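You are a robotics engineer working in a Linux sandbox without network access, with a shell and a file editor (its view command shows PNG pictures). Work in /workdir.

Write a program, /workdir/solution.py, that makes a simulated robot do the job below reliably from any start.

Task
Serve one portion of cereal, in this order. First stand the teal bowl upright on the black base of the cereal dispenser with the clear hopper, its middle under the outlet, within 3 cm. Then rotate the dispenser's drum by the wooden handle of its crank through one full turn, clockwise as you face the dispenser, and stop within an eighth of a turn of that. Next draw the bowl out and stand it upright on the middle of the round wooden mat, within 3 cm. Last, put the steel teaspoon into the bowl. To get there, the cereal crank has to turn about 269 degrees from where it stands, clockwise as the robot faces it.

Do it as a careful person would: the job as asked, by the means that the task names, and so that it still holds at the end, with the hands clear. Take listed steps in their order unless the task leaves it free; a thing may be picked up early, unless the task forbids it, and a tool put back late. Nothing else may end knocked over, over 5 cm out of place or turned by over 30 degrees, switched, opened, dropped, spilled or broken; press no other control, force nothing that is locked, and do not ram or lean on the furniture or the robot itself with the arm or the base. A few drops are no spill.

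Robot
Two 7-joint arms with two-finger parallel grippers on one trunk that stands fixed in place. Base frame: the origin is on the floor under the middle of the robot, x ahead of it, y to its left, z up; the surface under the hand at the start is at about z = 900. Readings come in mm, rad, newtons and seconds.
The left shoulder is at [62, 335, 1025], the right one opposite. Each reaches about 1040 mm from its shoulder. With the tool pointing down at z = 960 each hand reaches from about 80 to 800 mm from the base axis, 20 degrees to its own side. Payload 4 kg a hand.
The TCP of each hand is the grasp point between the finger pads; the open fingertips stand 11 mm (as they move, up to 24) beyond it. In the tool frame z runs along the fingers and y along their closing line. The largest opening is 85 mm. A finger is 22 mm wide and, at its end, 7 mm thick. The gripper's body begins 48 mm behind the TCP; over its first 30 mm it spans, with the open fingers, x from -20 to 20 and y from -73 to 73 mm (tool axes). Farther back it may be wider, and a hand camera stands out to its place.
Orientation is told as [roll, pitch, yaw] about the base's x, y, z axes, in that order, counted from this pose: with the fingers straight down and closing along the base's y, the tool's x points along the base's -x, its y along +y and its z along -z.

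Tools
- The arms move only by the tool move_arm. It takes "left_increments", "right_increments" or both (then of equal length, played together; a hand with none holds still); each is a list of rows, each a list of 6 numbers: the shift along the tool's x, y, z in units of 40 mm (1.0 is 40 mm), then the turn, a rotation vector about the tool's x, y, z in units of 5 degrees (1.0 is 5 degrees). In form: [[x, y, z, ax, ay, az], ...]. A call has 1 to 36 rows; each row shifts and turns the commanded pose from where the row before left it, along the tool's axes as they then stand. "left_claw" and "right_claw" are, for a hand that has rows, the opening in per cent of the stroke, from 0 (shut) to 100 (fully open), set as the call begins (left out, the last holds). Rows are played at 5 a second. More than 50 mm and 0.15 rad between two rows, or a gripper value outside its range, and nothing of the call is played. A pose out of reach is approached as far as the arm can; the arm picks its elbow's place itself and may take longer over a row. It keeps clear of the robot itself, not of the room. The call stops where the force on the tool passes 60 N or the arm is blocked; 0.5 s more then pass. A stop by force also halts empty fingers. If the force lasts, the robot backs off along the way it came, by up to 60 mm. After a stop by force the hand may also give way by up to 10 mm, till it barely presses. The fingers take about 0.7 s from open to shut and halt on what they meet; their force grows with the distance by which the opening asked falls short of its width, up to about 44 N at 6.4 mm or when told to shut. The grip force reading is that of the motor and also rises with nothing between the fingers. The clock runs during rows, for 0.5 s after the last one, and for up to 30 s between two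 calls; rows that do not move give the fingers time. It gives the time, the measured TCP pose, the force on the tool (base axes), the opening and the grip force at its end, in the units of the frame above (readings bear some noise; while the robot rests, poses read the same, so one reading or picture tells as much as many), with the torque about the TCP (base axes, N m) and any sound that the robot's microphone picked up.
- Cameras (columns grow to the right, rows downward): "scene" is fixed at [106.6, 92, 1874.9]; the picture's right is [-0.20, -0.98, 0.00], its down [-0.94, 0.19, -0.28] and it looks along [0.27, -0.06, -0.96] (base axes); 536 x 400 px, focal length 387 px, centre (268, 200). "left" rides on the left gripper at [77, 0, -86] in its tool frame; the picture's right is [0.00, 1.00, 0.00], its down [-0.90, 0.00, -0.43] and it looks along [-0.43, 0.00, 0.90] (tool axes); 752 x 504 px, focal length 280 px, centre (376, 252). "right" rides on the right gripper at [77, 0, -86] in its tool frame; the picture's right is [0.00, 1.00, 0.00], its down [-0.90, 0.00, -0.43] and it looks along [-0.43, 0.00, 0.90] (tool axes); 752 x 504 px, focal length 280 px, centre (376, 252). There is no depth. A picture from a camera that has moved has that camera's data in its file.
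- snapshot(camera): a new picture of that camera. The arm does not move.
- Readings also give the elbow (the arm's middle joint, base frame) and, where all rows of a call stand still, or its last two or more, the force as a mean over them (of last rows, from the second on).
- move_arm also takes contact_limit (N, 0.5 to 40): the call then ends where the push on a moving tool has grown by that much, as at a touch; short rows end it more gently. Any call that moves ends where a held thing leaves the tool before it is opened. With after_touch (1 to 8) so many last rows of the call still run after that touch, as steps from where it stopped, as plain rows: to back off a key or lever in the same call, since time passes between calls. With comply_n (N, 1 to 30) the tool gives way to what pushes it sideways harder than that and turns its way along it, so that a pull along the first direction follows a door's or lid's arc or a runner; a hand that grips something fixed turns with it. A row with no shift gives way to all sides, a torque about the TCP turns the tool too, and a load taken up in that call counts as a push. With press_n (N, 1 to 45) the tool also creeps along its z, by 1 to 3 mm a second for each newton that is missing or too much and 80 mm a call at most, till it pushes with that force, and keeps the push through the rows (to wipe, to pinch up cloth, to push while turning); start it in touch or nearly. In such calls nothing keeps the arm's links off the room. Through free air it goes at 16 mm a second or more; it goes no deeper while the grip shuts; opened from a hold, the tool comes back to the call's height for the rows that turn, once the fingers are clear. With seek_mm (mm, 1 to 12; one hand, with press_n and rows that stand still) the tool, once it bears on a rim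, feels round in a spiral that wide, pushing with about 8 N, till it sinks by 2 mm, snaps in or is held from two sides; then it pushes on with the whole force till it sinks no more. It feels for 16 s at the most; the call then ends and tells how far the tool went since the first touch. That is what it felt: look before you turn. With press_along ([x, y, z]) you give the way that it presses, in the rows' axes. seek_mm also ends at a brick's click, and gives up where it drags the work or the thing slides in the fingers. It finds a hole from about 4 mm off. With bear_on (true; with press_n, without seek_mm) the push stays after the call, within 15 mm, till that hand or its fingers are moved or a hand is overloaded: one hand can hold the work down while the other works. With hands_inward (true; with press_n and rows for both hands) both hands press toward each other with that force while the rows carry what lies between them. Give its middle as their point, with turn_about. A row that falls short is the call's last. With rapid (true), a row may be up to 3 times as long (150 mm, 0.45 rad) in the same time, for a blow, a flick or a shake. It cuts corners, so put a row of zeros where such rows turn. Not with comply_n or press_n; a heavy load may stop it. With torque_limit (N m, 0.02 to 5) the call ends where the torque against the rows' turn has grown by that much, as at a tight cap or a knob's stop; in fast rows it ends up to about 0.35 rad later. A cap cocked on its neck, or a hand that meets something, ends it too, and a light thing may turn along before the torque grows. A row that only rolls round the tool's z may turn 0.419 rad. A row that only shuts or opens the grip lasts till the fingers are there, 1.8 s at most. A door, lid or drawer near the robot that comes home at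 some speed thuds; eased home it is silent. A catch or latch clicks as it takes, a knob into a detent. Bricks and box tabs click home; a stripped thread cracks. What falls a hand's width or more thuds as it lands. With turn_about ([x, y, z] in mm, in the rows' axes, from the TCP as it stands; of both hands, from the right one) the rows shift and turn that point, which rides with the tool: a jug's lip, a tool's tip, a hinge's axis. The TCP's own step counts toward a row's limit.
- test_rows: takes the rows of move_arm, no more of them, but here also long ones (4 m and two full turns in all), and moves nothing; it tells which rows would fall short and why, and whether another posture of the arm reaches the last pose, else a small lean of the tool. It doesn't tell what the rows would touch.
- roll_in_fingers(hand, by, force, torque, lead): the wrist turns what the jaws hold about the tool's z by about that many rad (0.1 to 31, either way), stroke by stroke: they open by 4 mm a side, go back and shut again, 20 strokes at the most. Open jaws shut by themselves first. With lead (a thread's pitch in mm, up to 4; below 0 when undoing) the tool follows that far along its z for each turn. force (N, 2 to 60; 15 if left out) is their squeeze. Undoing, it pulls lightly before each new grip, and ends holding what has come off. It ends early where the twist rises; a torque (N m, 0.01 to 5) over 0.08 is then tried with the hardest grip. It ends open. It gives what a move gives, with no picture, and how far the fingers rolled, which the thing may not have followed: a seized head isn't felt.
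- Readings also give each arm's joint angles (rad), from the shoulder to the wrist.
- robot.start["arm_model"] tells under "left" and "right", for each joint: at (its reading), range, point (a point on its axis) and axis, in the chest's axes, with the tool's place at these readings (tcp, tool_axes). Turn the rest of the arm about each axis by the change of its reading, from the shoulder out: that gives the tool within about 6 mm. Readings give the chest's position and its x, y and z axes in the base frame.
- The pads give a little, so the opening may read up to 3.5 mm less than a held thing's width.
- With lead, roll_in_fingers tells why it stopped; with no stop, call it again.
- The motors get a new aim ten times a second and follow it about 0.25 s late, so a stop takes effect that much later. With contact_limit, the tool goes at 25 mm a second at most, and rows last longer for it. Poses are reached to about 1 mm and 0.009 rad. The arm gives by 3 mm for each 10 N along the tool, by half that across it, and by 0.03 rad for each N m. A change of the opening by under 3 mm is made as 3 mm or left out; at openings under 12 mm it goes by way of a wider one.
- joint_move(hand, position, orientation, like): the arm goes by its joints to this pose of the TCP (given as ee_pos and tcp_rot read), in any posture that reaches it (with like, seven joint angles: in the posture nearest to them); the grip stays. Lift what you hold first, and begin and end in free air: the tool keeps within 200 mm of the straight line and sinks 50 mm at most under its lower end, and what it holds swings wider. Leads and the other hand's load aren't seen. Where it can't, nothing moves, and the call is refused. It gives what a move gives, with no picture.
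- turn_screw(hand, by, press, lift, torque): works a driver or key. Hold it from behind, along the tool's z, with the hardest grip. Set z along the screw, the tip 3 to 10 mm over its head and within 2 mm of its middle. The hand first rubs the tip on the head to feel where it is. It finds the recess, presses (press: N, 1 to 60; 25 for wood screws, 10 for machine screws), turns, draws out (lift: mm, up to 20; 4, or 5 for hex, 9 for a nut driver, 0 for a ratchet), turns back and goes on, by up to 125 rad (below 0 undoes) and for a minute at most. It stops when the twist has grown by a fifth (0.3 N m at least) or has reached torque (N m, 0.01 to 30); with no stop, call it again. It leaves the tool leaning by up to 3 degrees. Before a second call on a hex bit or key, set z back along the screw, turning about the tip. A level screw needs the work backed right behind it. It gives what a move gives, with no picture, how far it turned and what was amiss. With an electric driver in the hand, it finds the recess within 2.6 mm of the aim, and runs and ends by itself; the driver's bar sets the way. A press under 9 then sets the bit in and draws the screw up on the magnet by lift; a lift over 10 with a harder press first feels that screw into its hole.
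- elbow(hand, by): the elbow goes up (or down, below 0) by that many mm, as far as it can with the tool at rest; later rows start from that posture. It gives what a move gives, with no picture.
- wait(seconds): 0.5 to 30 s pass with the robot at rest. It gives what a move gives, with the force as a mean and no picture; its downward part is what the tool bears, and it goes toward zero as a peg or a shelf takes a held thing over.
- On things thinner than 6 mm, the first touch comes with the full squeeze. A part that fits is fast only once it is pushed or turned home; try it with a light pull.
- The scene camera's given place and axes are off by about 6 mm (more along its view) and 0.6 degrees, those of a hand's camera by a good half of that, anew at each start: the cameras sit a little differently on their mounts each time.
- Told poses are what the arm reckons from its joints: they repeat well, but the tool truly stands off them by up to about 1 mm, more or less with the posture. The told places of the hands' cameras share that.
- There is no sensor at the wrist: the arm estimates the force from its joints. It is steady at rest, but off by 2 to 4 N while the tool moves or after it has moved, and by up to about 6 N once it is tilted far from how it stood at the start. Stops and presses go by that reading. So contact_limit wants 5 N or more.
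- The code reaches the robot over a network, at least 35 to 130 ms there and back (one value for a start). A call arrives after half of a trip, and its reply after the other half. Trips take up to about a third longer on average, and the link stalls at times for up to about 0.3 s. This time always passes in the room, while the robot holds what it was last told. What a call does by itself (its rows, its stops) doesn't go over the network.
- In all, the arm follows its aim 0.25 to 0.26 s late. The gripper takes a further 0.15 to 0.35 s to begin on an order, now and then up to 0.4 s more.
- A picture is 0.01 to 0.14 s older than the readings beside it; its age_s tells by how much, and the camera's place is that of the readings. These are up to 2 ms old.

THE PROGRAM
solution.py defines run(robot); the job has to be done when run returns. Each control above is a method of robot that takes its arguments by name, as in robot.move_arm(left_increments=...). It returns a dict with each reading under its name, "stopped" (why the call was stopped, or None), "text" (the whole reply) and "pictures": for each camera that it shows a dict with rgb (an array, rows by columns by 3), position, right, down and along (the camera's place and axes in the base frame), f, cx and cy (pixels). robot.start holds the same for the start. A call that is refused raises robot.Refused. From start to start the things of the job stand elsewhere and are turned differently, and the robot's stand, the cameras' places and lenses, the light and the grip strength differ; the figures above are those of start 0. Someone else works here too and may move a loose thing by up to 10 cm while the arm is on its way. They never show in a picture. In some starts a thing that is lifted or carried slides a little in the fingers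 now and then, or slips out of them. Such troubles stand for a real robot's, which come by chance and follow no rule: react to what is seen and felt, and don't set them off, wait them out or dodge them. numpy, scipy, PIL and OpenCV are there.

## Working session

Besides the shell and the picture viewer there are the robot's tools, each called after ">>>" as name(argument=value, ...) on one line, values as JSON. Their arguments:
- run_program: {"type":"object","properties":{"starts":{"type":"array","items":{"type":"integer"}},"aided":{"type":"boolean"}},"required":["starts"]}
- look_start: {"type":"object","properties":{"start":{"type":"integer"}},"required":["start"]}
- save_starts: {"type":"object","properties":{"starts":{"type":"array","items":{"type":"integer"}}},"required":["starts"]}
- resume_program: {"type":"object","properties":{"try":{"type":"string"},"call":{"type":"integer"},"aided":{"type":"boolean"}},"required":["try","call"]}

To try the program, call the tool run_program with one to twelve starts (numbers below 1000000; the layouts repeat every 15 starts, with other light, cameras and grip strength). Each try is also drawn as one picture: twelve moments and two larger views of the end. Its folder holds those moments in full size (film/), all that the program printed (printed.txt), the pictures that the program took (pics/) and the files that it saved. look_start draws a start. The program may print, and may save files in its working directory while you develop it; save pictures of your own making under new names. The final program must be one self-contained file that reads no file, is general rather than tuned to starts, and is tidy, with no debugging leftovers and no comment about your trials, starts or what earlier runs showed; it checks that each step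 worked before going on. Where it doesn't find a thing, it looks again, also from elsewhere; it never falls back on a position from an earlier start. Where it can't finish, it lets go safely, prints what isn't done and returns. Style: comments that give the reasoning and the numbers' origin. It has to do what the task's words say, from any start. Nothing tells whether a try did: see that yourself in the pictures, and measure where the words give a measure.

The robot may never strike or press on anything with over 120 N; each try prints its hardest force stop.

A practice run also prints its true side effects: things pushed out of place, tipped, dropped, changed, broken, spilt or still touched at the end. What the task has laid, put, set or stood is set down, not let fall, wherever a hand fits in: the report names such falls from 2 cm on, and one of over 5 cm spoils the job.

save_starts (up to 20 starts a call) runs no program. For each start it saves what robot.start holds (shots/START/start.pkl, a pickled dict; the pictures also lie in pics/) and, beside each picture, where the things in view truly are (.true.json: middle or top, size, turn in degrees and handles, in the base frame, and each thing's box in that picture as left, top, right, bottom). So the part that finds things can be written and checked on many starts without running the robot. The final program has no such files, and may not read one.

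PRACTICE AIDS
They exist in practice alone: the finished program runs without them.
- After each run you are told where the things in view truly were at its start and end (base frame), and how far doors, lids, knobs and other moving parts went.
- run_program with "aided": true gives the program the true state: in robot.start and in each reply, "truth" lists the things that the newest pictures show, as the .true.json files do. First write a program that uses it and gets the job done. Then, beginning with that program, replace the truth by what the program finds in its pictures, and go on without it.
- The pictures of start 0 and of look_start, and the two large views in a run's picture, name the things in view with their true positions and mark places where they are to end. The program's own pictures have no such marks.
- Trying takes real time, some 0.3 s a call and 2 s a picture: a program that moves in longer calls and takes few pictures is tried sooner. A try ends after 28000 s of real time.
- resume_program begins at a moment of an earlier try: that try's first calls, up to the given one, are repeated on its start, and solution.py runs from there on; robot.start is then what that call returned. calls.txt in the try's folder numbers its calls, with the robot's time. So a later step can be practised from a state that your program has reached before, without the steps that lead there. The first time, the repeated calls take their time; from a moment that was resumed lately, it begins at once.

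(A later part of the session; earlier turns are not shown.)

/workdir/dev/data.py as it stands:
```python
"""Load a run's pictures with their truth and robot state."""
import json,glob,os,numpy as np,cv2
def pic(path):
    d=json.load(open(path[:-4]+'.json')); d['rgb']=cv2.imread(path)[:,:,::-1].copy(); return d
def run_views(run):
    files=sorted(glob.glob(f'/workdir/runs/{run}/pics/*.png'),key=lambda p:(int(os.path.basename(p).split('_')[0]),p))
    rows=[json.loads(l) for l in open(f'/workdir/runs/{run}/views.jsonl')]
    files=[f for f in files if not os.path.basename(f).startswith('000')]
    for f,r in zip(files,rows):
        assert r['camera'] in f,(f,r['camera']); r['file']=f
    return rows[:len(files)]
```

```bash
cd /workdir; sed -n 1,330p src/d_job.py
```

```text
# ------------------------------------------------------------------ the job

ATTEMPTS = 10  # per step
LANE = -175.0  # here, in front of the dispenser, the bowl's rim is clear of the base and crank
CARRY_Z = BASE_Z + 9  # the bowl travels just high enough to clear the base and the mat
# Held level, the bowl would bring the hand's upper knuckle against the drum housing. Tipped
# 16 degrees toward the hand it leaves some 15 mm there, and its far rim 10 mm under the outlet.
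TIP = radians(16)
BOWL_GAP, CRANK_GAP, SPOON_GAP = 30.0, 52.0, 28.0  # openings before the grip
SPOON_HOLD = 80.0  # the spoon is held here, from its tip: the fingers then still fit in the bowl
SPOON_RISE = radians(30)  # so steeply it lies between the bowl's bottom and its rim
RIM_BALLS = np.column_stack([ring(RIM_R - 3, RIM_Z - 3, 24), np.full(24, 3)])
EMPTY_GAP = 1.2  # shut fingers read 0 when empty, 2.7 on the bowl's wall and 9.6 on the spoon


def rim_grip(side, tip=0.0):
    """The tool in the frame of a bowl whose x axis points to the hand; side is the camera's.

    The pads take the top 26 mm of the wall, whose middle lies at radius 64.6 and height 47.3.
    """
    along = -np.array([sin(WALL_LEAN + tip), 0, cos(WALL_LEAN + tip)])
    return frame(np.array([64.6, 0, 47.3]) - (TIPS - 13) * along, along, side * Y)


def bowl_at(x, y, z, yaw, tip):
    """A bowl that would stand at x, y, z, tipped about the edge of its foot toward the hand."""
    return standing(x, y, z, yaw) @ shift(FOOT_R, 0, 0) @ turn(Y, tip) @ shift(-FOOT_R, 0, 0)


def spoon_at(x, y, z, yaw, rise):
    """The spoon's frame moved to where it is held, with its handle raised by an angle."""
    return standing(x, y, z, yaw) @ turn(Y, -rise)


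def backed(pose, distance):
    return pose @ shift(0, 0, -distance)


def raised(pose, height):
    return shift(0, 0, height) @ pose


class Job:
    def __init__(self, robot):
        self.robot = robot
        self.room = Room()
        self.arms = Arm(robot, "left"), Arm(robot, "right")
        self.eyes = Eyes(robot, self.room, self.arms)
        self.attempt = 0  # how often the present step has failed
        self.overview = None  # views of the whole counter, as long as the spoon lies untouched
        self.empty_places = []  # where the spoon was sought in vain
        self.crank_start = None

    @property
    def aside(self):
        """0, 1 or -1, so that a new attempt looks from somewhere else."""
        return (0, 1, -1)[self.attempt % 3]

    # ---------------------------------------------------------- getting about

    def other(self, arm):
        return self.arms[arm is self.arms[0]]

    def spacing(self, arm, track):
        """How far the arm keeps from the other one in these postures."""
        others, other_radii = self.other(arm).balls(self.other(arm).joints)
        return min((np.linalg.norm(centres[:, None] - others, axis=2) - radii[:, None] - other_radii).min()
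                   for centres, radii in map(arm.balls, track))

    def clearance(self, arm, joints):
        return min(self.room.clearance(*arm.balls(joints)), self.spacing(arm, [joints]))

    def rest_pose(self, arm):
        """High over the counter's front and aside, the camera outside and looking in."""
        return frame((310, arm.sign * 290, self.room.top + 400), (0.38, -arm.sign * 0.28, -1), arm.sign * Y)

    def route(self, arm, goal):
        """Postures that lead clear of everything to the goal, straight or by stops; or None."""
        need = min(35, self.clearance(arm, arm.joints) - 3, self.clearance(arm, goal) - 3)

        def clear(a, b):
            track = np.linspace(a, b, 3 + int(abs(b - a).max() / 0.15))
            return all(self.clearance(arm, joints) > need for joints in track)

        def stops():
            yield []
            lifted = [arm.solve(joints, raised(arm.chain(joints)[0], 130)) for joints in (arm.joints, goal)]
            yield from (lifted[1:], lifted[:1], lifted)
            # Failing that, the shortest of many detours to the sides of the straight way.
            spread = np.random.default_rng(0).normal(0, 0.6, (120, 7))
            for stop in sorted((arm.joints + goal) / 2 + spread, key=lambda stop: (
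                    np.linalg.norm(stop - arm.joints) + np.linalg.norm(stop - goal))):
                yield [stop]

        for between in stops():
            legs = list(zip([arm.joints, *between], [*between, goal]))
            if (all(stop is not None and arm.margin(stop) > 0.1 for stop in between)
                    and all(clear(a, b) for a, b in legs)):
                # In pieces of 0.8 rad a joint move has no cause to leave the way checked here.
                return [joints for a, b in legs for joints in
                        np.linspace(a, b, 2 + int(abs(b - a)[:6].max() / 0.8))[1:]]
        return None

    def track(self, arm, joints, path, margin, need):
        """The postures along a path, if it starts with the needed room and the links stay clear."""
        if self.room.clearance(*arm.balls(joints)) < need:
            return None
        track = arm.follow(joints, path, margin)
        for centres, radii in map(arm.balls, (track or [])[::2]):
            if self.room.clearance(centres[:Arm.LINK_BALLS], radii[:Arm.LINK_BALLS], False) < 20:
                return None
        return track

    def begin(self, options, need=15.0):
        """Bring a hand to the start of the first option (arm, path, ...) that it can follow whole."""
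        for margin, count in ((0.25, 60), (0.06, 400)):
            for option in itertools.islice(options(), count):
                arm, path = option[:2]
                for joints in arm.postures(path[0])[:10]:
                    track = self.track(arm, joints, path, margin, need)
                    if not track:
                        continue
                    if len(path) > 1 and self.spacing(arm, track) < 50:
                        self.make_way(self.other(arm))
                    route = self.spacing(arm, track) > 30 and self.route(arm, track[0])
                    if not (route and all(map(arm.swing, route))):
                        continue
                    if arm.reaches(path):
                        return option
                    break
        raise Trouble("no way was found that the arms can go")

    def go(self, arm, pose):
        if np.linalg.norm(arm.pose - pose) > 5:
            self.begin(lambda: [(arm, [pose])])

    def rest(self, *arms):
        for arm in sorted(arms or self.arms, key=lambda arm: arm.pose[2, 3]):  # the busy one first
            self.go(arm, self.rest_pose(arm))

    def make_way(self, arm):
        """Turn a resting arm outward about its shoulder."""
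        shoulder = shift(*arm.points[1])
        self.go(arm, shoulder @ turn(UP, arm.sign * radians(65)) @ np.linalg.inv(shoulder) @ self.rest_pose(arm))

    def withdraw(self, arm):
        """Draw the open fingers back off what they held, then out by the roomiest way."""
        first = backed(arm.pose, 38)
        ways = [UP, -arm.pose[:3, 2], UP - arm.pose[:3, 2]]
        if self.room.dispenser is not None:
            ways += [unit(way) - self.room.dispenser[:3, 0] for way in ways]
        best, balls = None, hand_balls(arm.gap)
        for way in ways:
            path = straight([arm.pose, first, shift(*110 * unit(way)) @ first], 20, 1)
            room = sum(min(self.room.sweep([pose], balls), 60) for pose in path)
            if arm.follow(arm.joints, path, 0.03) and (best is None or room > best[0]):
                best = room, path
        arm.move(best[1] if best else [first], step=25)

    def look_at(self, target, distance, directions, arms=None):
        """A picture of the target from the first (azimuth, elevation) that a hand can take up."""
        def options():
            for azimuth, elevation in directions:
                toward = carry(turn(UP, azimuth) @ turn(Y, -elevation), X)
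                sight = frame(target + distance * toward, -toward, carry(turn(UP, azimuth + pi / 2), X))
                for arm in arms or sorted(self.arms, key=lambda arm: -arm.sign * target[1]):
                    # Turned 10 degrees, the target lies mid-way in what the fingers leave free.
                    poses = [sight @ turn(UP, roll) @ turn(Y, radians(10)) @ shift(*-HAND_CAMERA)
                             for roll in np.arange(6) * pi / 3]
                    for pose in sorted(poses, key=lambda pose: -pose[:3, 0] @ arm.pose[:3, 0]):
                        yield arm, [pose]
        return self.eyes.look(self.begin(options, need=35.0)[0].side)

    # ---------------------------------------------------------- finding things

    def look_over(self):
        """Seven views of the whole counter: two from each hand over it, three with the hands at rest."""
        views = []
        self.rest(self.arms[1])
        for arm in self.arms:
            for x, y, lean, yaw in ((400, 110, 15, 90), (320, 150, 24, 10)):
                self.go(arm, shift(x, arm.sign * y + 60 * self.aside, self.room.top + 400)
                        @ turn(Y, -radians(lean)) @ turn(UP, arm.sign * radians(yaw)) @ turn(Y, pi))
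                views += self.eyes.look(arm.side)
            self.rest(arm)
        return views + self.eyes.look()

    def survey(self):
        """Calibrate the cameras, and find the dispenser and its tall neighbours."""
        room, eyes = self.room, self.eyes
        for arm in self.arms:
            # 400 mm up the hands are above everything on the counter, whose tallest is 362.
            x, _, z = arm.pose[:3, 3]
            lifted = shift(min(x, 330) - x, 0, room.top + 400 - z) @ arm.pose
            arm.move([raised(arm.pose, 60), lifted], rest=0, strict=False)
        views = self.overview = self.look_over()
        room.top = calibrate(views, room.top)
        log('top', room.top)
        found = eyes.dispenser(views)
        if found is None:
            raise Trouble("the dispenser is nowhere to be seen")
        room.dispenser, room.crank = found
        # Like the dispenser, its neighbours stand square to the wall.
        room.crock, room.press = (find(views, heading(room.dispenser)) for find in (eyes.crock, eyes.press))
        log('obstacles', *[None if p is None else carry(np.linalg.inv(room.dispenser), p[:3, 3]).round() for p in (room.crock, room.press)])
        if (room.crock is None or room.press is None) and self.attempt == 0:
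            raise Trouble("not all of the dispenser's neighbours are seen")
        self.measure_dispenser()
        self.crank_start = room.crank

    def measure_dispenser(self):
        """Look at the dispenser from front left and front right; returns these views."""
        room, views = self.room, []
        self.rest()
        for azimuths in ((35, 20, 50, 5), (5, 55, 20)):
            for arm in self.arms:
                directions = [(room.front - arm.sign * radians(azimuth), radians(elevation))
                              for elevation in (40, 50, 30) for azimuth in azimuths]
                views += self.look_at(carry(room.dispenser, [-60, 0, 80]), 320, directions, [arm])
                self.rest(arm)
            found = self.eyes.dispenser(views, room.dispenser) or self.eyes.dispenser(views)
            if found:
                room.dispenser, room.crank = found
                log('dispenser', room.dispenser[:3, 3].round(1), np.degrees([heading(room.dispenser), room.crank]).round(1))
                return views
        raise Trouble("the dispenser is not to be seen")

    def find(self, finder, name):
        """Find a thing with both hands at rest; failing that, from further places."""
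        self.rest()
        views = self.eyes.look()
        found = finder(views)
        for x, y in ((-260, 200), (-260, -150), (-100, 0)):
            if found is None:
                directions = [(self.room.front + radians(turned), radians(55)) for turned in (0, 30, -30)]
                views += self.look_at(carry(self.room.dispenser, [x, y + 50 * self.aside, 0]), 400, directions)
                self.rest()
                found = finder(views)
        if found is None:
            raise Trouble(f"the {name} is nowhere to be seen")
        return found

    def find_bowl(self):
        bowl = self.find(self.eyes.bowl, "bowl")
        self.room.bowl = bowl[:3, 3]
        return bowl

    # ---------------------------------------------------------- the bowl

    def at_dispenser(self, place):
        x, y, _ = carry(np.linalg.inv(self.room.dispenser), place)
        return x > LANE + 20 and abs(y) < BASE_HALF + FOOT_R

    def bowl_holds(self, arm, side, place):
        """The ways (cost, yaw, tip) in which a hand has room to hold a bowl standing there."""
        front, under = self.room.front, self.at_dispenser(place)
        holds, balls = [], hand_balls(BOWL_GAP)
        tip = TIP if under else 0.0
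        for turned in np.radians(range(-60, 61, 10) if under else range(-140, 141, 20)):
            open_hand = standing(*place, front + turned) @ rim_grip(side, tip)
            lifted = raised(bowl_at(*place, front + turned, tip) @ rim_grip(side), 9)
            free = self.room.sweep([lifted, open_hand, backed(open_hand, 40)], balls, False)
            postures = arm.postures(open_hand) if free > 0 else []
            if postures:
                # From the front the hand stays clear of things at the sides that it has not seen.
                cost = 0.6 * abs(turned) - min(free, 20) / 6 - 2 * min(arm.margin(postures[0]), 0.4)
                holds.append((cost + arm.crossing(place), front + turned, tip))
        return holds

    def bowl_keys(self, source, target, first, last, via):
        """Key rows of a carry: in and out of the dispenser straight, between them by a via."""
        room, height = self.room, self.room.top + CARRY_Z
        lanes = []
        for place, hold in ((source, first), (target, last)):
            y = carry(np.linalg.inv(room.dispenser), place)[1]
            lanes.append([[*carry(room.dispenser, [LANE, y, 0])[:2], height, *hold]]
                         if self.at_dispenser(place) else [])
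        if lanes[0] and lanes[1] and first == last:
            lanes = [[], []]
        middle = [] if via is None else [[*carry(room.dispenser, via)[:2], height,
                                          (first[0] + last[0]) / 2, 0]]
        return [[*source[:2], height, *first], *lanes[0], *middle, *lanes[1], [*target[:2], height, *last]]

    def passable(self, bowls, grip):
        """Whether bowl and hand keep 20 mm from everything; less near the ends and the dispenser."""
        free = np.minimum(self.room.along(bowls, RIM_BALLS, False),
                          self.room.along([bowl @ grip for bowl in bowls], hand_balls(0), False))
        for bowl, room in zip(bowls, free):
            need = min(min(free[end], 10) - 3 + apart(bowl[:3, 3], bowls[end][:3, 3]) / 5 for end in (0, -1))
            if room < min(need, 2 if self.at_dispenser(bowl[:3, 3]) else 20):
                return False
        return True

    def bowl_options(self, source, target):
        pairs = []
        for arm, side in itertools.product(self.arms, (1, -1)):
            for a, b in itertools.product(*(self.bowl_holds(arm, side, place) for place in (source, target))):
                if abs(a[1] - b[1]) < radians(150):
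                    pairs.append((a[0] + b[0] + 0.5 * abs(a[1] - b[1]), arm, side, a[1:], b[1:]))
        pairs.sort(key=lambda pair: pair[0])
        vias = [None] + [(x, y, 0) for x in (-210, -260, -310, -350) for y in (110, 0, -110)]

        def options():
            for _, arm, side, first, last in pairs[:400]:
                grip = rim_grip(side)
                for via in vias:
                    keys = self.bowl_keys(source, target, first, last, via)
                    bowls = [bowl_at(*key) for key in blend(keys, 25, 0.15)]
                    if self.passable(bowls, grip):
                        hand = standing(*source, first[0]) @ rim_grip(side, first[1])
                        above = raised(backed(hand, 90), 0 if first[1] else 40)
                        path = straight([above, above, backed(hand, 45), hand, bowls[0] @ grip], 40, 0.15)
                        yield arm, path + [bowl @ grip for bowl in bowls], side, first, last, via
                        break
        return options

    def bowl_in_hand(self, arm, grip):
        """The tool's pose in the frame of the bowl that it holds, measured afresh where it can be."""
        if arm.gap < EMPTY_GAP:
            raise Trouble("the bowl has slipped out of the fingers")
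        bowl = self.eyes.held_bowl(self.eyes.look(arm.side), arm.pose @ np.linalg.inv(grip), arm.pose)
        if bowl is None:
            return grip
        bowl = frame(bowl[:3, 3], bowl[:3, 2], arm.pose[:3, 3] - bowl[:3, 3])
        log('held', carry(bowl, [0, 0, 29.5]).round(1), math.degrees(math.acos(min(1, bowl[2, 2]))))
        return np.linalg.inv(bowl) @ arm.pose

    def grasp_bowl(self, arm, bowl, grip, yaw):
        """Shut the fingers on the rim; returns the bowl's pose as it was last seen."""
        def hand():
```

```bash
cd /workdir; sed -n 330,660p src/d_job.py; cat src/z_debug.py
```

```text
        def hand():
            return frame(bowl[:3, 3], bowl[:3, 2], carry(turn(UP, yaw), X)) @ grip

        arm.fingers(BOWL_GAP)
        # Someone may move the bowl while the hand comes, so it looks from afar and from close by.
        for close in (False, True):
            if close:
                arm.move([backed(hand(), 45)], step=25)
            bowl = self.eyes.bowl(self.eyes.look(arm.side), bowl)
            if bowl is None or apart(bowl[:3, 3], self.room.bowl) > 15:
                raise Trouble("the bowl is not where it was seen")
        if arm.move([hand()], step=12, touch=10):
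            raise Trouble("the fingers met something above the bowl's rim")
        arm.fingers(0)
        if arm.gap < EMPTY_GAP:
            raise Trouble("the fingers shut beside the bowl's rim")
        return bowl

    def move_bowl(self, target, target_moved):
        """Take the bowl by its rim and stand it at the target, unless it stands there already."""
        room, bowl = self.room, self.find_bowl()
        if apart(room.bowl, target) < 10:
            return
        arm, _, side, first, last, via = self.begin(self.bowl_options(room.bowl, target))
        try:
            bowl = self.grasp_bowl(arm, bowl, rim_grip(side, first[1]), first[0])
            keys, grip = self.bowl_keys(bowl[:3, 3], target, first, last, via), rim_grip(side)
            room.bowl = None
            arm.move([bowl_at(*keys[0]) @ grip], step=7)
            # The bowl may slide in the fingers, so it is measured before every leg.
            for index in range(1, len(keys)):
                grip = self.bowl_in_hand(arm, grip)
                if index == len(keys) - 1 and target_moved():
                    raise Trouble("the bowl's place has been moved")
                arm.move([bowl_at(*key) @ grip for key in blend(keys[index - 1:index + 1], 18, 0.07)], step=19)
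            grip = self.bowl_in_hand(arm, grip)
            arm.move([raised(bowl_at(*target, *last) @ grip, 6)], step=8)
            self.set_down(arm, 14)
            room.bowl = target
            # The open fingers follow the wall as the bowl tips back onto its foot.
            arm.move([standing(*target, last[0]) @ rim_grip(side, last[1])], step=6, rest=0)
        except Trouble:
            self.free_bowl(arm)
            raise
        finally:
            self.withdraw(arm)

    def set_down(self, arm, depth):
        """Lower what is held until it is felt to stand, by at most the depth, and let go."""
        arm.move([raised(arm.pose, -depth)], step=2.5, rest=0, touch=5)
        arm.fingers(BOWL_GAP)

    def free_bowl(self, arm):
        """After trouble: stand the bowl, if it is still held, on level ground, and open the hand."""
        if EMPTY_GAP < arm.gap < 15:
            x = carry(np.linalg.inv(self.room.dispenser), arm.pose[:3, 3])[0]
            if self.at_dispenser(arm.pose[:3, 3] + RIM_R * self.room.dispenser[:3, 0]):
                way = min(0, LANE - FOOT_R - x) * self.room.dispenser[:3, 0]
                arm.move([shift(*way) @ arm.pose], step=12, touch=20)
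            self.set_down(arm, CARRY_Z + 15)
        arm.fingers(BOWL_GAP)

    def check_bowl(self, views, place, name, failure=Trouble):
        """The pose of the bowl, which must stand upright at a place, well within the 30 mm allowed."""
        bowl = self.eyes.bowl(views)
        if bowl is None:
            bowl = self.find_bowl()
        self.room.bowl = bowl[:3, 3]
        off, tilt = apart(bowl[:3, 3], place), math.degrees(math.acos(min(1, bowl[2, 2])))
        log('check', name, bowl[:3, 3].round(1), np.round(place, 1), round(off), round(tilt, 1))
        if off > 21 or tilt > 6:
            raise failure(f"the bowl stands {off:.0f} mm from {name} and leans {tilt:.0f} degrees")
        return bowl

    def bowl_under_outlet(self):
        room = self.room

        def moved():
            found = self.eyes.dispenser(self.eyes.look())
            return found is not None and apart(found[0][:3, 3], room.dispenser[:3, 3]) > 15

        if self.attempt:
            self.measure_dispenser()
        # 6 mm toward the front, a fifth of what is allowed, leave the hand that much more room.
        self.move_bowl(carry(room.dispenser, [-6, 0, BASE_Z]), moved)
        self.check_bowl(self.measure_dispenser(), room.dispenser[:3, 3], "the outlet")

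    def mat_moved(self, views):
        """Measure the mat anew if it shows, which under the bowl it hardly does."""
        known, seen = self.room.mat, self.eyes.mat(views)
        self.room.mat = known if seen is None else seen
        return apart(self.room.mat, known) > 15

    def bowl_onto_mat(self):
        room = self.room

        def merit(place):
            free = room.sweep([raised(shift(*place), 11)], RIM_BALLS, False)
            return min(free, 18) - 0.3 * apart(place, room.mat)

        if room.mat is None or apart(self.find_bowl()[:3, 3], room.mat) > MAT_R:
            room.mat = self.find(self.eyes.mat, "mat")
        # The mat's middle, or up to 12 mm off it where the rim would come too near a neighbour.
        target = max((room.mat + offset for radius in (0, 6, 12) for offset in ring(radius, 0, 8)), key=merit)
        self.move_bowl(target, lambda: self.mat_moved(self.eyes.look()))
        self.rest()
        views = self.eyes.look()
        self.mat_moved(views)
        self.check_bowl(views, room.mat, "the mat's middle")

    # ---------------------------------------------------------- the crank

    def crank_pose(self, angle, roll):
        """The tool round the handle's outer 33 mm, turning with it. At roll 0 the camera lies
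        outward and the fingers shut along the handle's way."""
        outward = handle_place(angle + roll, 0) - AXLE_Z * UP
        return self.room.dispenser @ frame(handle_place(angle, HANDLE_END + 10), X, outward)

    def crank_arc(self, goal, roll):
        count = 2 + int(abs(goal - self.room.crank) / 0.1)
        return [self.crank_pose(angle, roll) for angle in np.linspace(self.room.crank, goal, count)]

    def crank_done(self):
        """How far the crank has come from its first stand, counted from -45 to 315 degrees."""
        return (self.room.crank - self.crank_start + pi / 4) % (2 * pi) - pi / 4

    def turn_crank(self):
        room = self.room
        self.rest()
        left_to_turn = CRANK_TURN - self.crank_done()

        def options():
            for off, half, arm in itertools.product((0, -20, 20, -40, 40, -65, 65, 90), (0, 180), self.arms[::-1]):
                roll = radians(off + half)
                arc = self.crank_arc(room.crank + left_to_turn, roll)
                ends = backed(arc[0], 70), backed(arc[-1], 70)
                # The hand's own grip on the handle is no collision: only its body counts.
                if room.sweep(arc + list(ends), hand_balls(CRANK_GAP)[hand_balls(0)[:, 2] < -30]) > 8:
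                    yield arm, [ends[0], backed(arc[0], 45), *arc[::2], arc[-1], ends[1]], roll
        arm, _, roll = self.begin(options)
        arm.fingers(CRANK_GAP)
        bowl = self.eyes.bowl(self.eyes.look())
        if bowl is not None and apart(bowl[:3, 3], room.bowl) > 25:
            raise Undone("the bowl has been moved from under the outlet")
        arc = self.crank_arc(room.crank + left_to_turn, roll)
        try:
            arm.move([backed(arc[0], 45)], rest=0)
            if arm.move([arc[0]], step=12, touch=8):
                raise Trouble("the fingers met the crank before they were round its handle")
            # The handle is 20 mm thick; a little under that gives the lightest grip, about 20 N.
            arm.fingers(17.5)
            if not 18.5 < arm.gap < 26:
                raise Trouble("the fingers did not shut on the crank's handle")
            arm.move(arc)
            room.crank += left_to_turn
        finally:
            arm.fingers(CRANK_GAP)
            arm.move([backed(arm.pose, 70)], step=20)
            self.measure_dispenser()
        # Half of the 45 degrees allowed are left for the error of two measured angles.
        if abs(self.crank_done() - CRANK_TURN) > radians(22):
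            raise Trouble(f"the crank has turned {math.degrees(self.crank_done()):.0f} degrees")

    # ---------------------------------------------------------- the spoon

    def spoon_keys(self, spoon, yaw, via):
        """Key rows from the counter into the bowl: low across, head down over the rim, then in."""
        room = self.room
        held, first = carry(spoon, [SPOON_HOLD, 0, 0]), heading(spoon)
        inside = carry(standing(*room.bowl, yaw), [36, 0, 0])
        # 45 mm clears the low things on a counter, such as a brush. The lowered head hangs 35 mm
        # under the fingers.
        low, high = room.top + 45, room.bowl[2] + RIM_Z + 35 + 10
        keys = [[*held, first, 0], [*held[:2], low, first, 0]]
        if via is not None:
            keys.append([*carry(room.dispenser, via)[:2], low, first, 0])
        away = np.array(keys[-1][:2]) - room.bowl[:2]
        if np.linalg.norm(away) > 165:
            keys.append([*room.bowl[:2] + 165 * unit(away), low, yaw, 0])
        else:
            keys.append([*keys[-1][:2], high - 35, first, 0])
        # In the end the head is on the cereal, 12 mm over the bottom, and the handle just over the rim.
        return keys + [[*keys[-1][:2], high, yaw, SPOON_RISE], [*inside[:2], high, yaw, SPOON_RISE],
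                       [*inside[:2], room.bowl[2] + 46, yaw, SPOON_RISE]]

    def spoon_options(self, spoon):
        room, first = self.room, heading(spoon)
        choices, balls = [], hand_balls(SPOON_GAP)
        for side, lean in itertools.product((1, -1), np.radians([0, 12, -12, 24, -24, 36, -36])):
            # The lower corner of the 22 mm wide fingertips comes to the counter.
            grip = (shift(0, 0, 11 * abs(sin(lean))) @ turn(Y, lean) @ frame((0, 0, TIPS), -UP, side * X))
            hand = spoon @ shift(SPOON_HOLD, 0, 0) @ grip
            above = raised(hand, 110)
            at_spoon = room.sweep([hand, raised(hand, 55), above], balls)
            for arm in self.arms if at_spoon > 3 else ():
                if not (arm.postures(hand) and arm.postures(above)):
                    continue
                for yaw in first + np.radians(range(-240, 241, 30)):
                    ends = [spoon_at(*key) @ grip for key in self.spoon_keys(spoon, yaw, None)[-2:]]
                    at_bowl = room.sweep(ends, balls, False)
                    if at_bowl > 10 and arm.postures(ends[0]):
                        cost = (0.4 * abs(yaw - first) + 5 * abs(lean) + 2 * (1 + ends[0][2, 2])
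                                - min(at_spoon, 25) / 6 - min(at_bowl, 40) / 20
                                + arm.crossing(room.bowl) + arm.crossing(spoon[:3, 3]))
                        choices.append((cost, arm, grip, yaw, min(at_spoon, at_bowl)))
        choices.sort(key=lambda choice: choice[0])
        y = carry(np.linalg.inv(room.dispenser) @ spoon, [SPOON_HOLD, 0, 0])[1]
        vias = [None] + [(x, share * y, 0) for x in (-220, -280, -340) for share in (1, 0.5)]
        tips = np.array([[-SPOON_HOLD, 0, 3, 3], [SPOON_LENGTH - SPOON_HOLD, 0, 3, 3]])

        def options():
            for _, arm, grip, yaw, at_ends in choices:
                for via in vias:
                    places = [spoon_at(*key) for key in blend(self.spoon_keys(spoon, yaw, via), 35, 0.2)]
                    path = [place @ grip for place in places]
                    if (room.sweep(path, balls, False) > min(20, at_ends - 3)
                            and room.sweep(places[2:], tips, False) > 8):
                        yield arm, [raised(path[0], 110), raised(path[0], 55), *path], grip, yaw, via
                        break
        return options

    def find_spoon(self):
        """The spoon's likeliest pose; a place where it was sought in vain counts for less."""
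        views, self.overview = self.overview or self.look_over(), None
        candidates = [(score * 0.6 ** sum(apart(pose[:3, 3], place) < 30 for place in self.empty_places), pose)
                      for score, pose in self.eyes.spoon_candidates(views)]
        log('candidates', *[(round(score, 2), carry(pose, [74, 0, 0])[:2].round().tolist()) for score, pose in candidates[:3]])
        score, spoon = max(candidates, key=lambda candidate: candidate[0])
        # The spoon scores 0.8 to 1.5, chance patterns mostly under 0.7; a close look will tell.
        if score < 0.45:
            raise Trouble("the spoon is nowhere to be seen")
        return spoon

    def grasp_spoon(self, arm, planned, grip):
        """Shut the fingers on the handle; returns the spoon's pose as it was last seen."""
        spoon, views = planned, []
        arm.fingers(SPOON_GAP)
        for close in (False, True):
            if close:
                arm.move([raised(spoon @ shift(SPOON_HOLD, 0, 0) @ grip, 50)], step=25)
            views += self.eyes.look(arm.side)
            spoon = self.eyes.spoon(views, spoon)
            if spoon is None or apart(spoon[:3, 3], planned[:3, 3]) > 20:
                self.empty_places.append(planned[:3, 3])
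                raise Trouble("the spoon is not where it was seen")
        hand = spoon @ shift(SPOON_HOLD, 0, 0) @ grip
        arm.move([raised(hand, 9)], step=15)
        arm.move([raised(hand, -7)], step=1.5, rest=0, touch=5)
        log('touch', arm.pose[2, 3] - hand[2, 3])
        # The handle is only 2 to 3 mm thick, so the fingertips must stay down on the counter as they
        # shut. The arm's give turns 1.2 mm into about 4 N.
        arm.move([raised(arm.pose, -1.2)], rest=1)
        arm.fingers(0)
        if abs(arm.gap - STEM_WIDTH) > 4:
            raise Trouble("the fingers did not shut on the spoon's handle")
        return spoon

    def move_spoon(self):
        planned = self.find_spoon()
        arm, _, grip, yaw, via = self.begin(self.spoon_options(planned))
        passed = []

        def go(keys, step, swing, touch=None):
            poses = [spoon_at(*key) @ grip for key in blend(keys, step, swing)]
            passed.extend(poses)
            arm.move(poses, touch=touch)

        try:
            keys = self.spoon_keys(self.grasp_spoon(arm, planned, grip), yaw, via)
            go(keys[:2], 8, 0.1)
            go(keys[1:-3], 25, 0.12)
            bowl = self.eyes.bowl(self.eyes.look())
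            if bowl is not None and apart(bowl[:3, 3], self.room.bowl) > 25:
                raise Undone("the bowl has been moved from the mat")
            go(keys[-4:-1], 25, 0.12)
            go(keys[-2:], 4, 0.07, touch=6)
        except Trouble:
            if passed and arm.gap > EMPTY_GAP:  # still held: lay it back the way it came
                nearest = np.argmin([np.linalg.norm(pose - arm.pose) for pose in passed])
                arm.move(passed[nearest::-1], touch=10)
            raise
        finally:
            arm.fingers(20)
            self.withdraw(arm)

    def served(self):
        """Whether the spoon is seen in the bowl, which must still stand on the mat."""
        room = self.room
        self.rest()
        back = math.atan2(-room.bowl[1], -room.bowl[0]) + self.aside * radians(50)
        directions = [(back + radians(turned), radians(elevation))
                      for elevation in (70, 60, 50) for turned in (0, 30, -30)]
        views = self.look_at(room.bowl + 30 * UP, 280, directions)
        self.rest()
        return self.eyes.spoon_in_bowl(views[0], self.check_bowl(views, room.mat, "the mat's middle", Undone))

    def spoon_into_bowl(self):
        # A spoon that slipped out of the fingers may have come to lie in the bowl.
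        if self.attempt and self.served():
            return
        self.move_spoon()
        if not self.served():
            raise Trouble("the spoon is not seen in the bowl")


def run(robot):
    job = Job(robot)
    steps = (("look over the counter", job.survey),
             ("stand the bowl under the outlet", job.bowl_under_outlet),
             ("turn the crank", job.turn_crank),
             ("stand the bowl on the mat", job.bowl_onto_mat),
             ("put the spoon into the bowl", job.spoon_into_bowl))
    index, failures = 0, [0] * len(steps)
    while index < len(steps) and max(failures) < ATTEMPTS:
        name, step = steps[index]
        job.attempt = failures[index]
        log('STEP', name)
        try:
            step()
            index += 1
        except (Trouble, robot.Refused) as trouble:
            print(f"Trying to {name}: {trouble}.")
            log('TROUBLE', trouble)
            failures[index] += 1
            if isinstance(trouble, Undone):
                index -= 1
    # Every step lets go of what it holds, however it ends; here the hands only go clear.
    with contextlib.suppress(Trouble):
        job.rest()
    print("Done." if index == len(steps) else "Not done: " + "; ".join(name for name, _ in steps[index:]) + ".")


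# ---- development wrapper
import json, time, sys
def log(*a):
    with open('log.txt','a') as f: print(*a,file=f)
class Spy:
    def __init__(s,r): s.r=r; s.start=r.start; s.Refused=r.Refused; s.n=0; s.t0=time.time(); s.last=r.start
    def __getattr__(s,name):
        def call(**k):
            s.n+=1
            who=' '.join(f.f_code.co_name for f in [sys._getframe(i) for i in (3,2)])
            try: r=getattr(s.r,name)(**k)
            except s.Refused as e:
                log(s.n,name,'REFUSED',e,str(k)[:400]); raise
            if name=='snapshot':
                p=r['pictures'][k['camera']]
                with open('views.jsonl','a') as f:
                    f.write(json.dumps(dict(n=s.n,camera=k['camera'],who=who,step=getattr(log,'step',''),position=list(map(float,p['position'])),truth=r.get('truth'),
                        state={a:b for a,b in s.last.items() if a.startswith(('left_','right_')) or a=='t'}),default=lambda a:a.tolist())+'\n')
                T={t['name']:t for t in r.get('truth') or []}
                log(s.n,'snap',k['camera'],*[(n[-5:],T[n]['centre'],T[n].get('tilt',T[n].get('now'))) for n in ('cereal bowl','teaspoon') if n in T])
            elif name=='test_rows': log(s.n,'test',r['text'][:300])
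            else:
                s.last=r; h=k.get('hand') or ('left' if 'left_increments' in k else 'right')
                log(s.n,name,who,h,'t',r['t'],'real',round(time.time()-s.t0),r[h+'_ee_pos'],'F',r[h+'_ft_force'],'gap',r[h+'_finger_gap'],'q',np.round(r[h+'_joint angles'],1).tolist(),
                    ('dq %.2f'%abs(np.array(k['like'])-r[h+'_joint angles']).max()) if 'like' in k else '',(r['stopped'] or '')[:110],*[f'{a}={b}' for a,b in r.items() if 'sound' in a or 'heard' in a])
            return r
        return call
_run=run
def run(robot): _run(Spy(robot))
```

```bash
cd /workdir; cat src/b4_eyes.py; cat dev/ev.py
```

```text
# ------------------------------------------------------------------ the eyes

class Eyes:
    """Takes pictures and finds the things in them. What is not found is given as None.

    Most finders take a guess to fit from; without one they first search the whole counter.
    """

    def __init__(self, robot, room, arms):
        self.robot, self.room, self.arms = robot, room, arms
        self.cameras = {side: Camera() for side in ("left", "right", "scene")}

    def look(self, *sides):
        """New views from these cameras, or from all."""
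        return [View(self.robot.snapshot(camera=side)["pictures"][side], self.cameras[side], self.arms, side)
                for side in sides or self.cameras]

    def counter(self, height, step=4.0):
        return level_grid(*COUNTER, self.room.top + height, step)

    def dispenser(self, views, guess=None):
        """The dispenser's pose and its crank's angle."""
        if guess is None:
            # The cereal in the hopper tells where it stands, the base and the handle how it is turned.
            grid = self.counter(BASE_Z)
            dark = agreement(views, "dark", grid)
            cereal = blur(agreement(views, "wood", self.counter(235)), 5)
            candidates = []
            for yaw in np.radians(range(0, 360, 5)):
                base = match_shape(dark, 4, box(BASE_FRONT, BASE_BACK, BASE_HALF), (-50, -4), (4, 24), yaw)
                score, (x, y, _) = best_place(grid, base + 0.5 * cereal)
                pose = standing(x, y, self.room.top, yaw)
                candidates.append((score + 0.2 * self.handle(views, pose)[0], pose))
            guess = max(candidates, key=lambda candidate: candidate[0])[1]

        def pose(numbers):
            return guess @ standing(numbers[0], numbers[1], 0, numbers[2])

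        base = Part("dark", lambda numbers: carry(pose(numbers), BASE_POINTS), cover="teal")
        numbers = fit_outlines(views, [base], [15, 15, 0.1], (20, 8, 4))
        if numbers is None:
            return None
        guess = pose(numbers)
        angle = self.handle(views, guess)[1]
        handle = Part("wood", lambda numbers: carry(pose(numbers), handle_points(angle + numbers[3])))
        numbers = fit_outlines(views, [base, handle], [5, 5, 0.03, 0.2], (5, 3))
        return None if numbers is None else (pose(numbers), angle + numbers[3])

    def handle(self, views, dispenser):
        """How well the crank's handle shows at its likeliest angle, and that angle."""
        angles = np.radians(range(0, 360, 5))
        axes = np.array([[handle_place(angle, x) for x in np.linspace(HANDLE_END, HANDLE_ROOT, 8)]
                         for angle in angles])
        spots = axes[:, :, None] + ring(6, 0, 6)[:, ::-1]
        scores = agreement(views, "wood", carry(dispenser, spots.reshape(len(angles), -1, 3))).mean(1)
        return scores.max(), angles[scores.argmax()]

    def bowl(self, views, guess=None):
        """The pose of a standing bowl."""
        if guess is None:
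            grid = self.counter(RIM_Z)
            scores = match_shape(agreement(views, "teal", grid), 4, disc(RIM_R), (-30, -3), (8, 30))
            guess = shift(*best_place(grid, scores)[1] - [0, 0, RIM_Z - 5])
        return self.fit_bowl(views, guess, guess @ shift(0, 0, RIM_Z), [25, 25, 6, 0.03, 0.03, 0], (30, 12, 5, 3))

    def held_bowl(self, views, guess, tool):
        """The pose of a bowl in the fingers, where it can slide and swing only between the pads."""
        return self.fit_bowl(views, guess, tool @ shift(0, 0, 11), [4, 1, 5, 0.05, 0.15, 0.05], (20, 8, 3, 2))

    def fit_bowl(self, views, guess, pivot, spreads, windows):
        def pose(numbers):
            return pivot @ small_pose(numbers) @ np.linalg.inv(pivot) @ guess

        rim = Part("teal", lambda numbers: carry(pose(numbers), BOWL_POINTS), trusted=64)
        numbers = fit_outlines(views, [rim], spreads, windows, least=30)
        return None if numbers is None else pose(numbers)

    def mat(self, views, guess=None):
        """The middle of the mat's top."""
        if guess is None:
            grid = self.counter(MAT_Z)
            scores = match_shape(agreement(views, "wood", grid), 4, disc(MAT_R), (-75, -3), (5, 30))
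            guess = best_place(grid, scores)[1]
        edge = Part("wood", lambda numbers: MAT_POINTS + guess + [*numbers, 0], cover="teal")
        numbers = fit_outlines(views, [edge], [20, 20], (15, 6, 3), least=35)
        return None if numbers is None else guess + [*numbers, 0]

    def crock(self, views, yaw):
        """The pose of the water crock, an obstacle, told by the blue band round its belly."""
        def scores(grid):
            total = 0
            for view in views:
                toward = view.pose[:3, 3] - grid
                for angle in np.arctan2(toward[..., 1], toward[..., 0]) + np.linspace(-1, 1, 7)[:, None, None]:
                    band = grid + CROCK_R * np.dstack([np.cos(angle), np.sin(angle), 0 * angle])
                    # Nothing on the robot is blue, so even the parts of a picture near it count.
                    for height, weight in ((-8, 1), (8, 1), (-19, -1), (19, -1)):
                        blue, _ = view.sample(view.feature("blue"), view.project(band + height * UP))
                        total = total + weight / 14 * blue
            return total

        grid = self.counter(CROCK_BAND_Z, 10)
        x, y, z = best_place(grid, scores(grid))[1]
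        grid = level_grid((x - 15, x + 15), (y - 15, y + 15), z, 2)
        # A view that shows the whole band adds 1 to the score.
        score, (x, y, _) = best_place(grid, scores(grid))
        log('crock', score)
        return standing(x, y, self.room.top, yaw) if score > 0.8 else None

    def press(self, views, yaw):
        """The pose of the red sandwich press, an obstacle, taken as a box with rounded corners."""
        grid = self.counter(112)
        scores = match_shape(agreement(views, "red", grid), 4, box(-115, 115, 150), (-50, -4), (4, 40), yaw)
        guess = standing(*best_place(grid, scores)[1][:2], self.room.top, yaw)
        corners = np.vstack([ring(21, z, 16) + [x, y, 0] for x in (-87, 96) for y in (-128, 128) for z in (16, 112)])

        def pose(numbers):
            return guess @ standing(numbers[0], numbers[1], 0, numbers[2])

        body = Part("red", lambda numbers: carry(pose(numbers), corners))
        numbers = fit_outlines(views, [body], [30, 30, 0.1], (40, 15, 6, 3))
        return None if numbers is None else pose(numbers)

    def spoon_candidates(self, views):
        """The likeliest (score, pose) pairs for a spoon lying before or beside the dispenser."""
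        chart = SpoonMap(views, self.room.dispenser, (-500, 180), (-560, 520), 2.0)
        return chart.best(lambda yaw: chart.outline(yaw) * chart.setting(yaw), np.radians(range(0, 360, 5)), 6)

    def spoon(self, views, guess):
        """The pose of a spoon that lies near a guess, from close by."""
        chart = SpoonMap(views, guess, (-50, SPOON_LENGTH + 50), (-50, 50), 1.0)
        (score, pose), = chart.best(chart.outline, np.radians(range(-14, 15, 2)))
        log('spoon near', score, (np.linalg.inv(guess) @ pose)[:2, 3].round(1), carry(pose, [74, 0, 0]).round(1))
        # The spoon scores 1 to 1.6, chance patterns in the bare counter 0.5 to 0.8.
        return pose if score > 0.88 else None

    def spoon_in_bowl(self, view, bowl):
        """Whether the spoon's handle crosses the bowl's wall, as a line on which nothing is teal.

        The lamps' images on the wall are too small for that: 15 mm against the line's 30.
        """
        line = np.array([[-x, 0, -x / 2] for x in np.linspace(2, 32, 16)])
        table = np.array([carry(bowl @ turn(UP, azimuth) @ standing(RIM_R - 2, 0, RIM_Z + 2, skew), line)
                          for azimuth in np.radians(range(0, 360, 2)) for skew in np.radians(range(-30, 31, 10))])
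        teal, free = view.sample(view.feature("teal"), view.project(table))
        log('stripe', np.where(free, teal, 1).max(1).min())
        return np.where(free, teal, 1).max(1).min() < 0.05


"""Offline helpers: build Views from a run's pictures."""
import sys,os,json,pickle,glob,numpy as np,cv2,time
sys.path.insert(0,'/workdir/dev')
from data import *; from vis import save
src=''.join(open(f).read() for f in ['/workdir/src/a_head.py',*sorted(glob.glob('/workdir/src/b[0-9]_*.py')),'/workdir/src/c_arm.py'])
exec(compile(src,'src','exec'),globals())
RUNS=[os.path.basename(p) for p in sorted(glob.glob('/workdir/runs/006_*'))]
class R0:
    start=pickle.load(open('/workdir/shots/0/start.pkl','rb'))
class Run:
    def __init__(s,name):
        s.name=name; s.rows=run_views(name); s.arms=Arm(R0,'left'),Arm(R0,'right'); s.cams={c:Camera() for c in('left','right','scene')}
        s.T={}
        for r in s.rows[:9]:
            for t in r['truth'] or []: s.T.setdefault(t['name'],t)
    def view(s,i):
        r=s.rows[i]
        for a in s.arms: a.read(r['state'])
        v=View(pic(r['file']),s.cams[r['camera']],s.arms,r['camera']); v.T={t['name']:t for t in r['truth'] or []}; v.row=r; return v
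    def calibrated(s):
        f=f'/workdir/dev/cal_{s.name}.pkl'
        for c,(o,w) in pickle.load(open(f,'rb')).items(): s.cams[c].offset,s.cams[c].white=o,w
        return s
log=lambda *a: None
```

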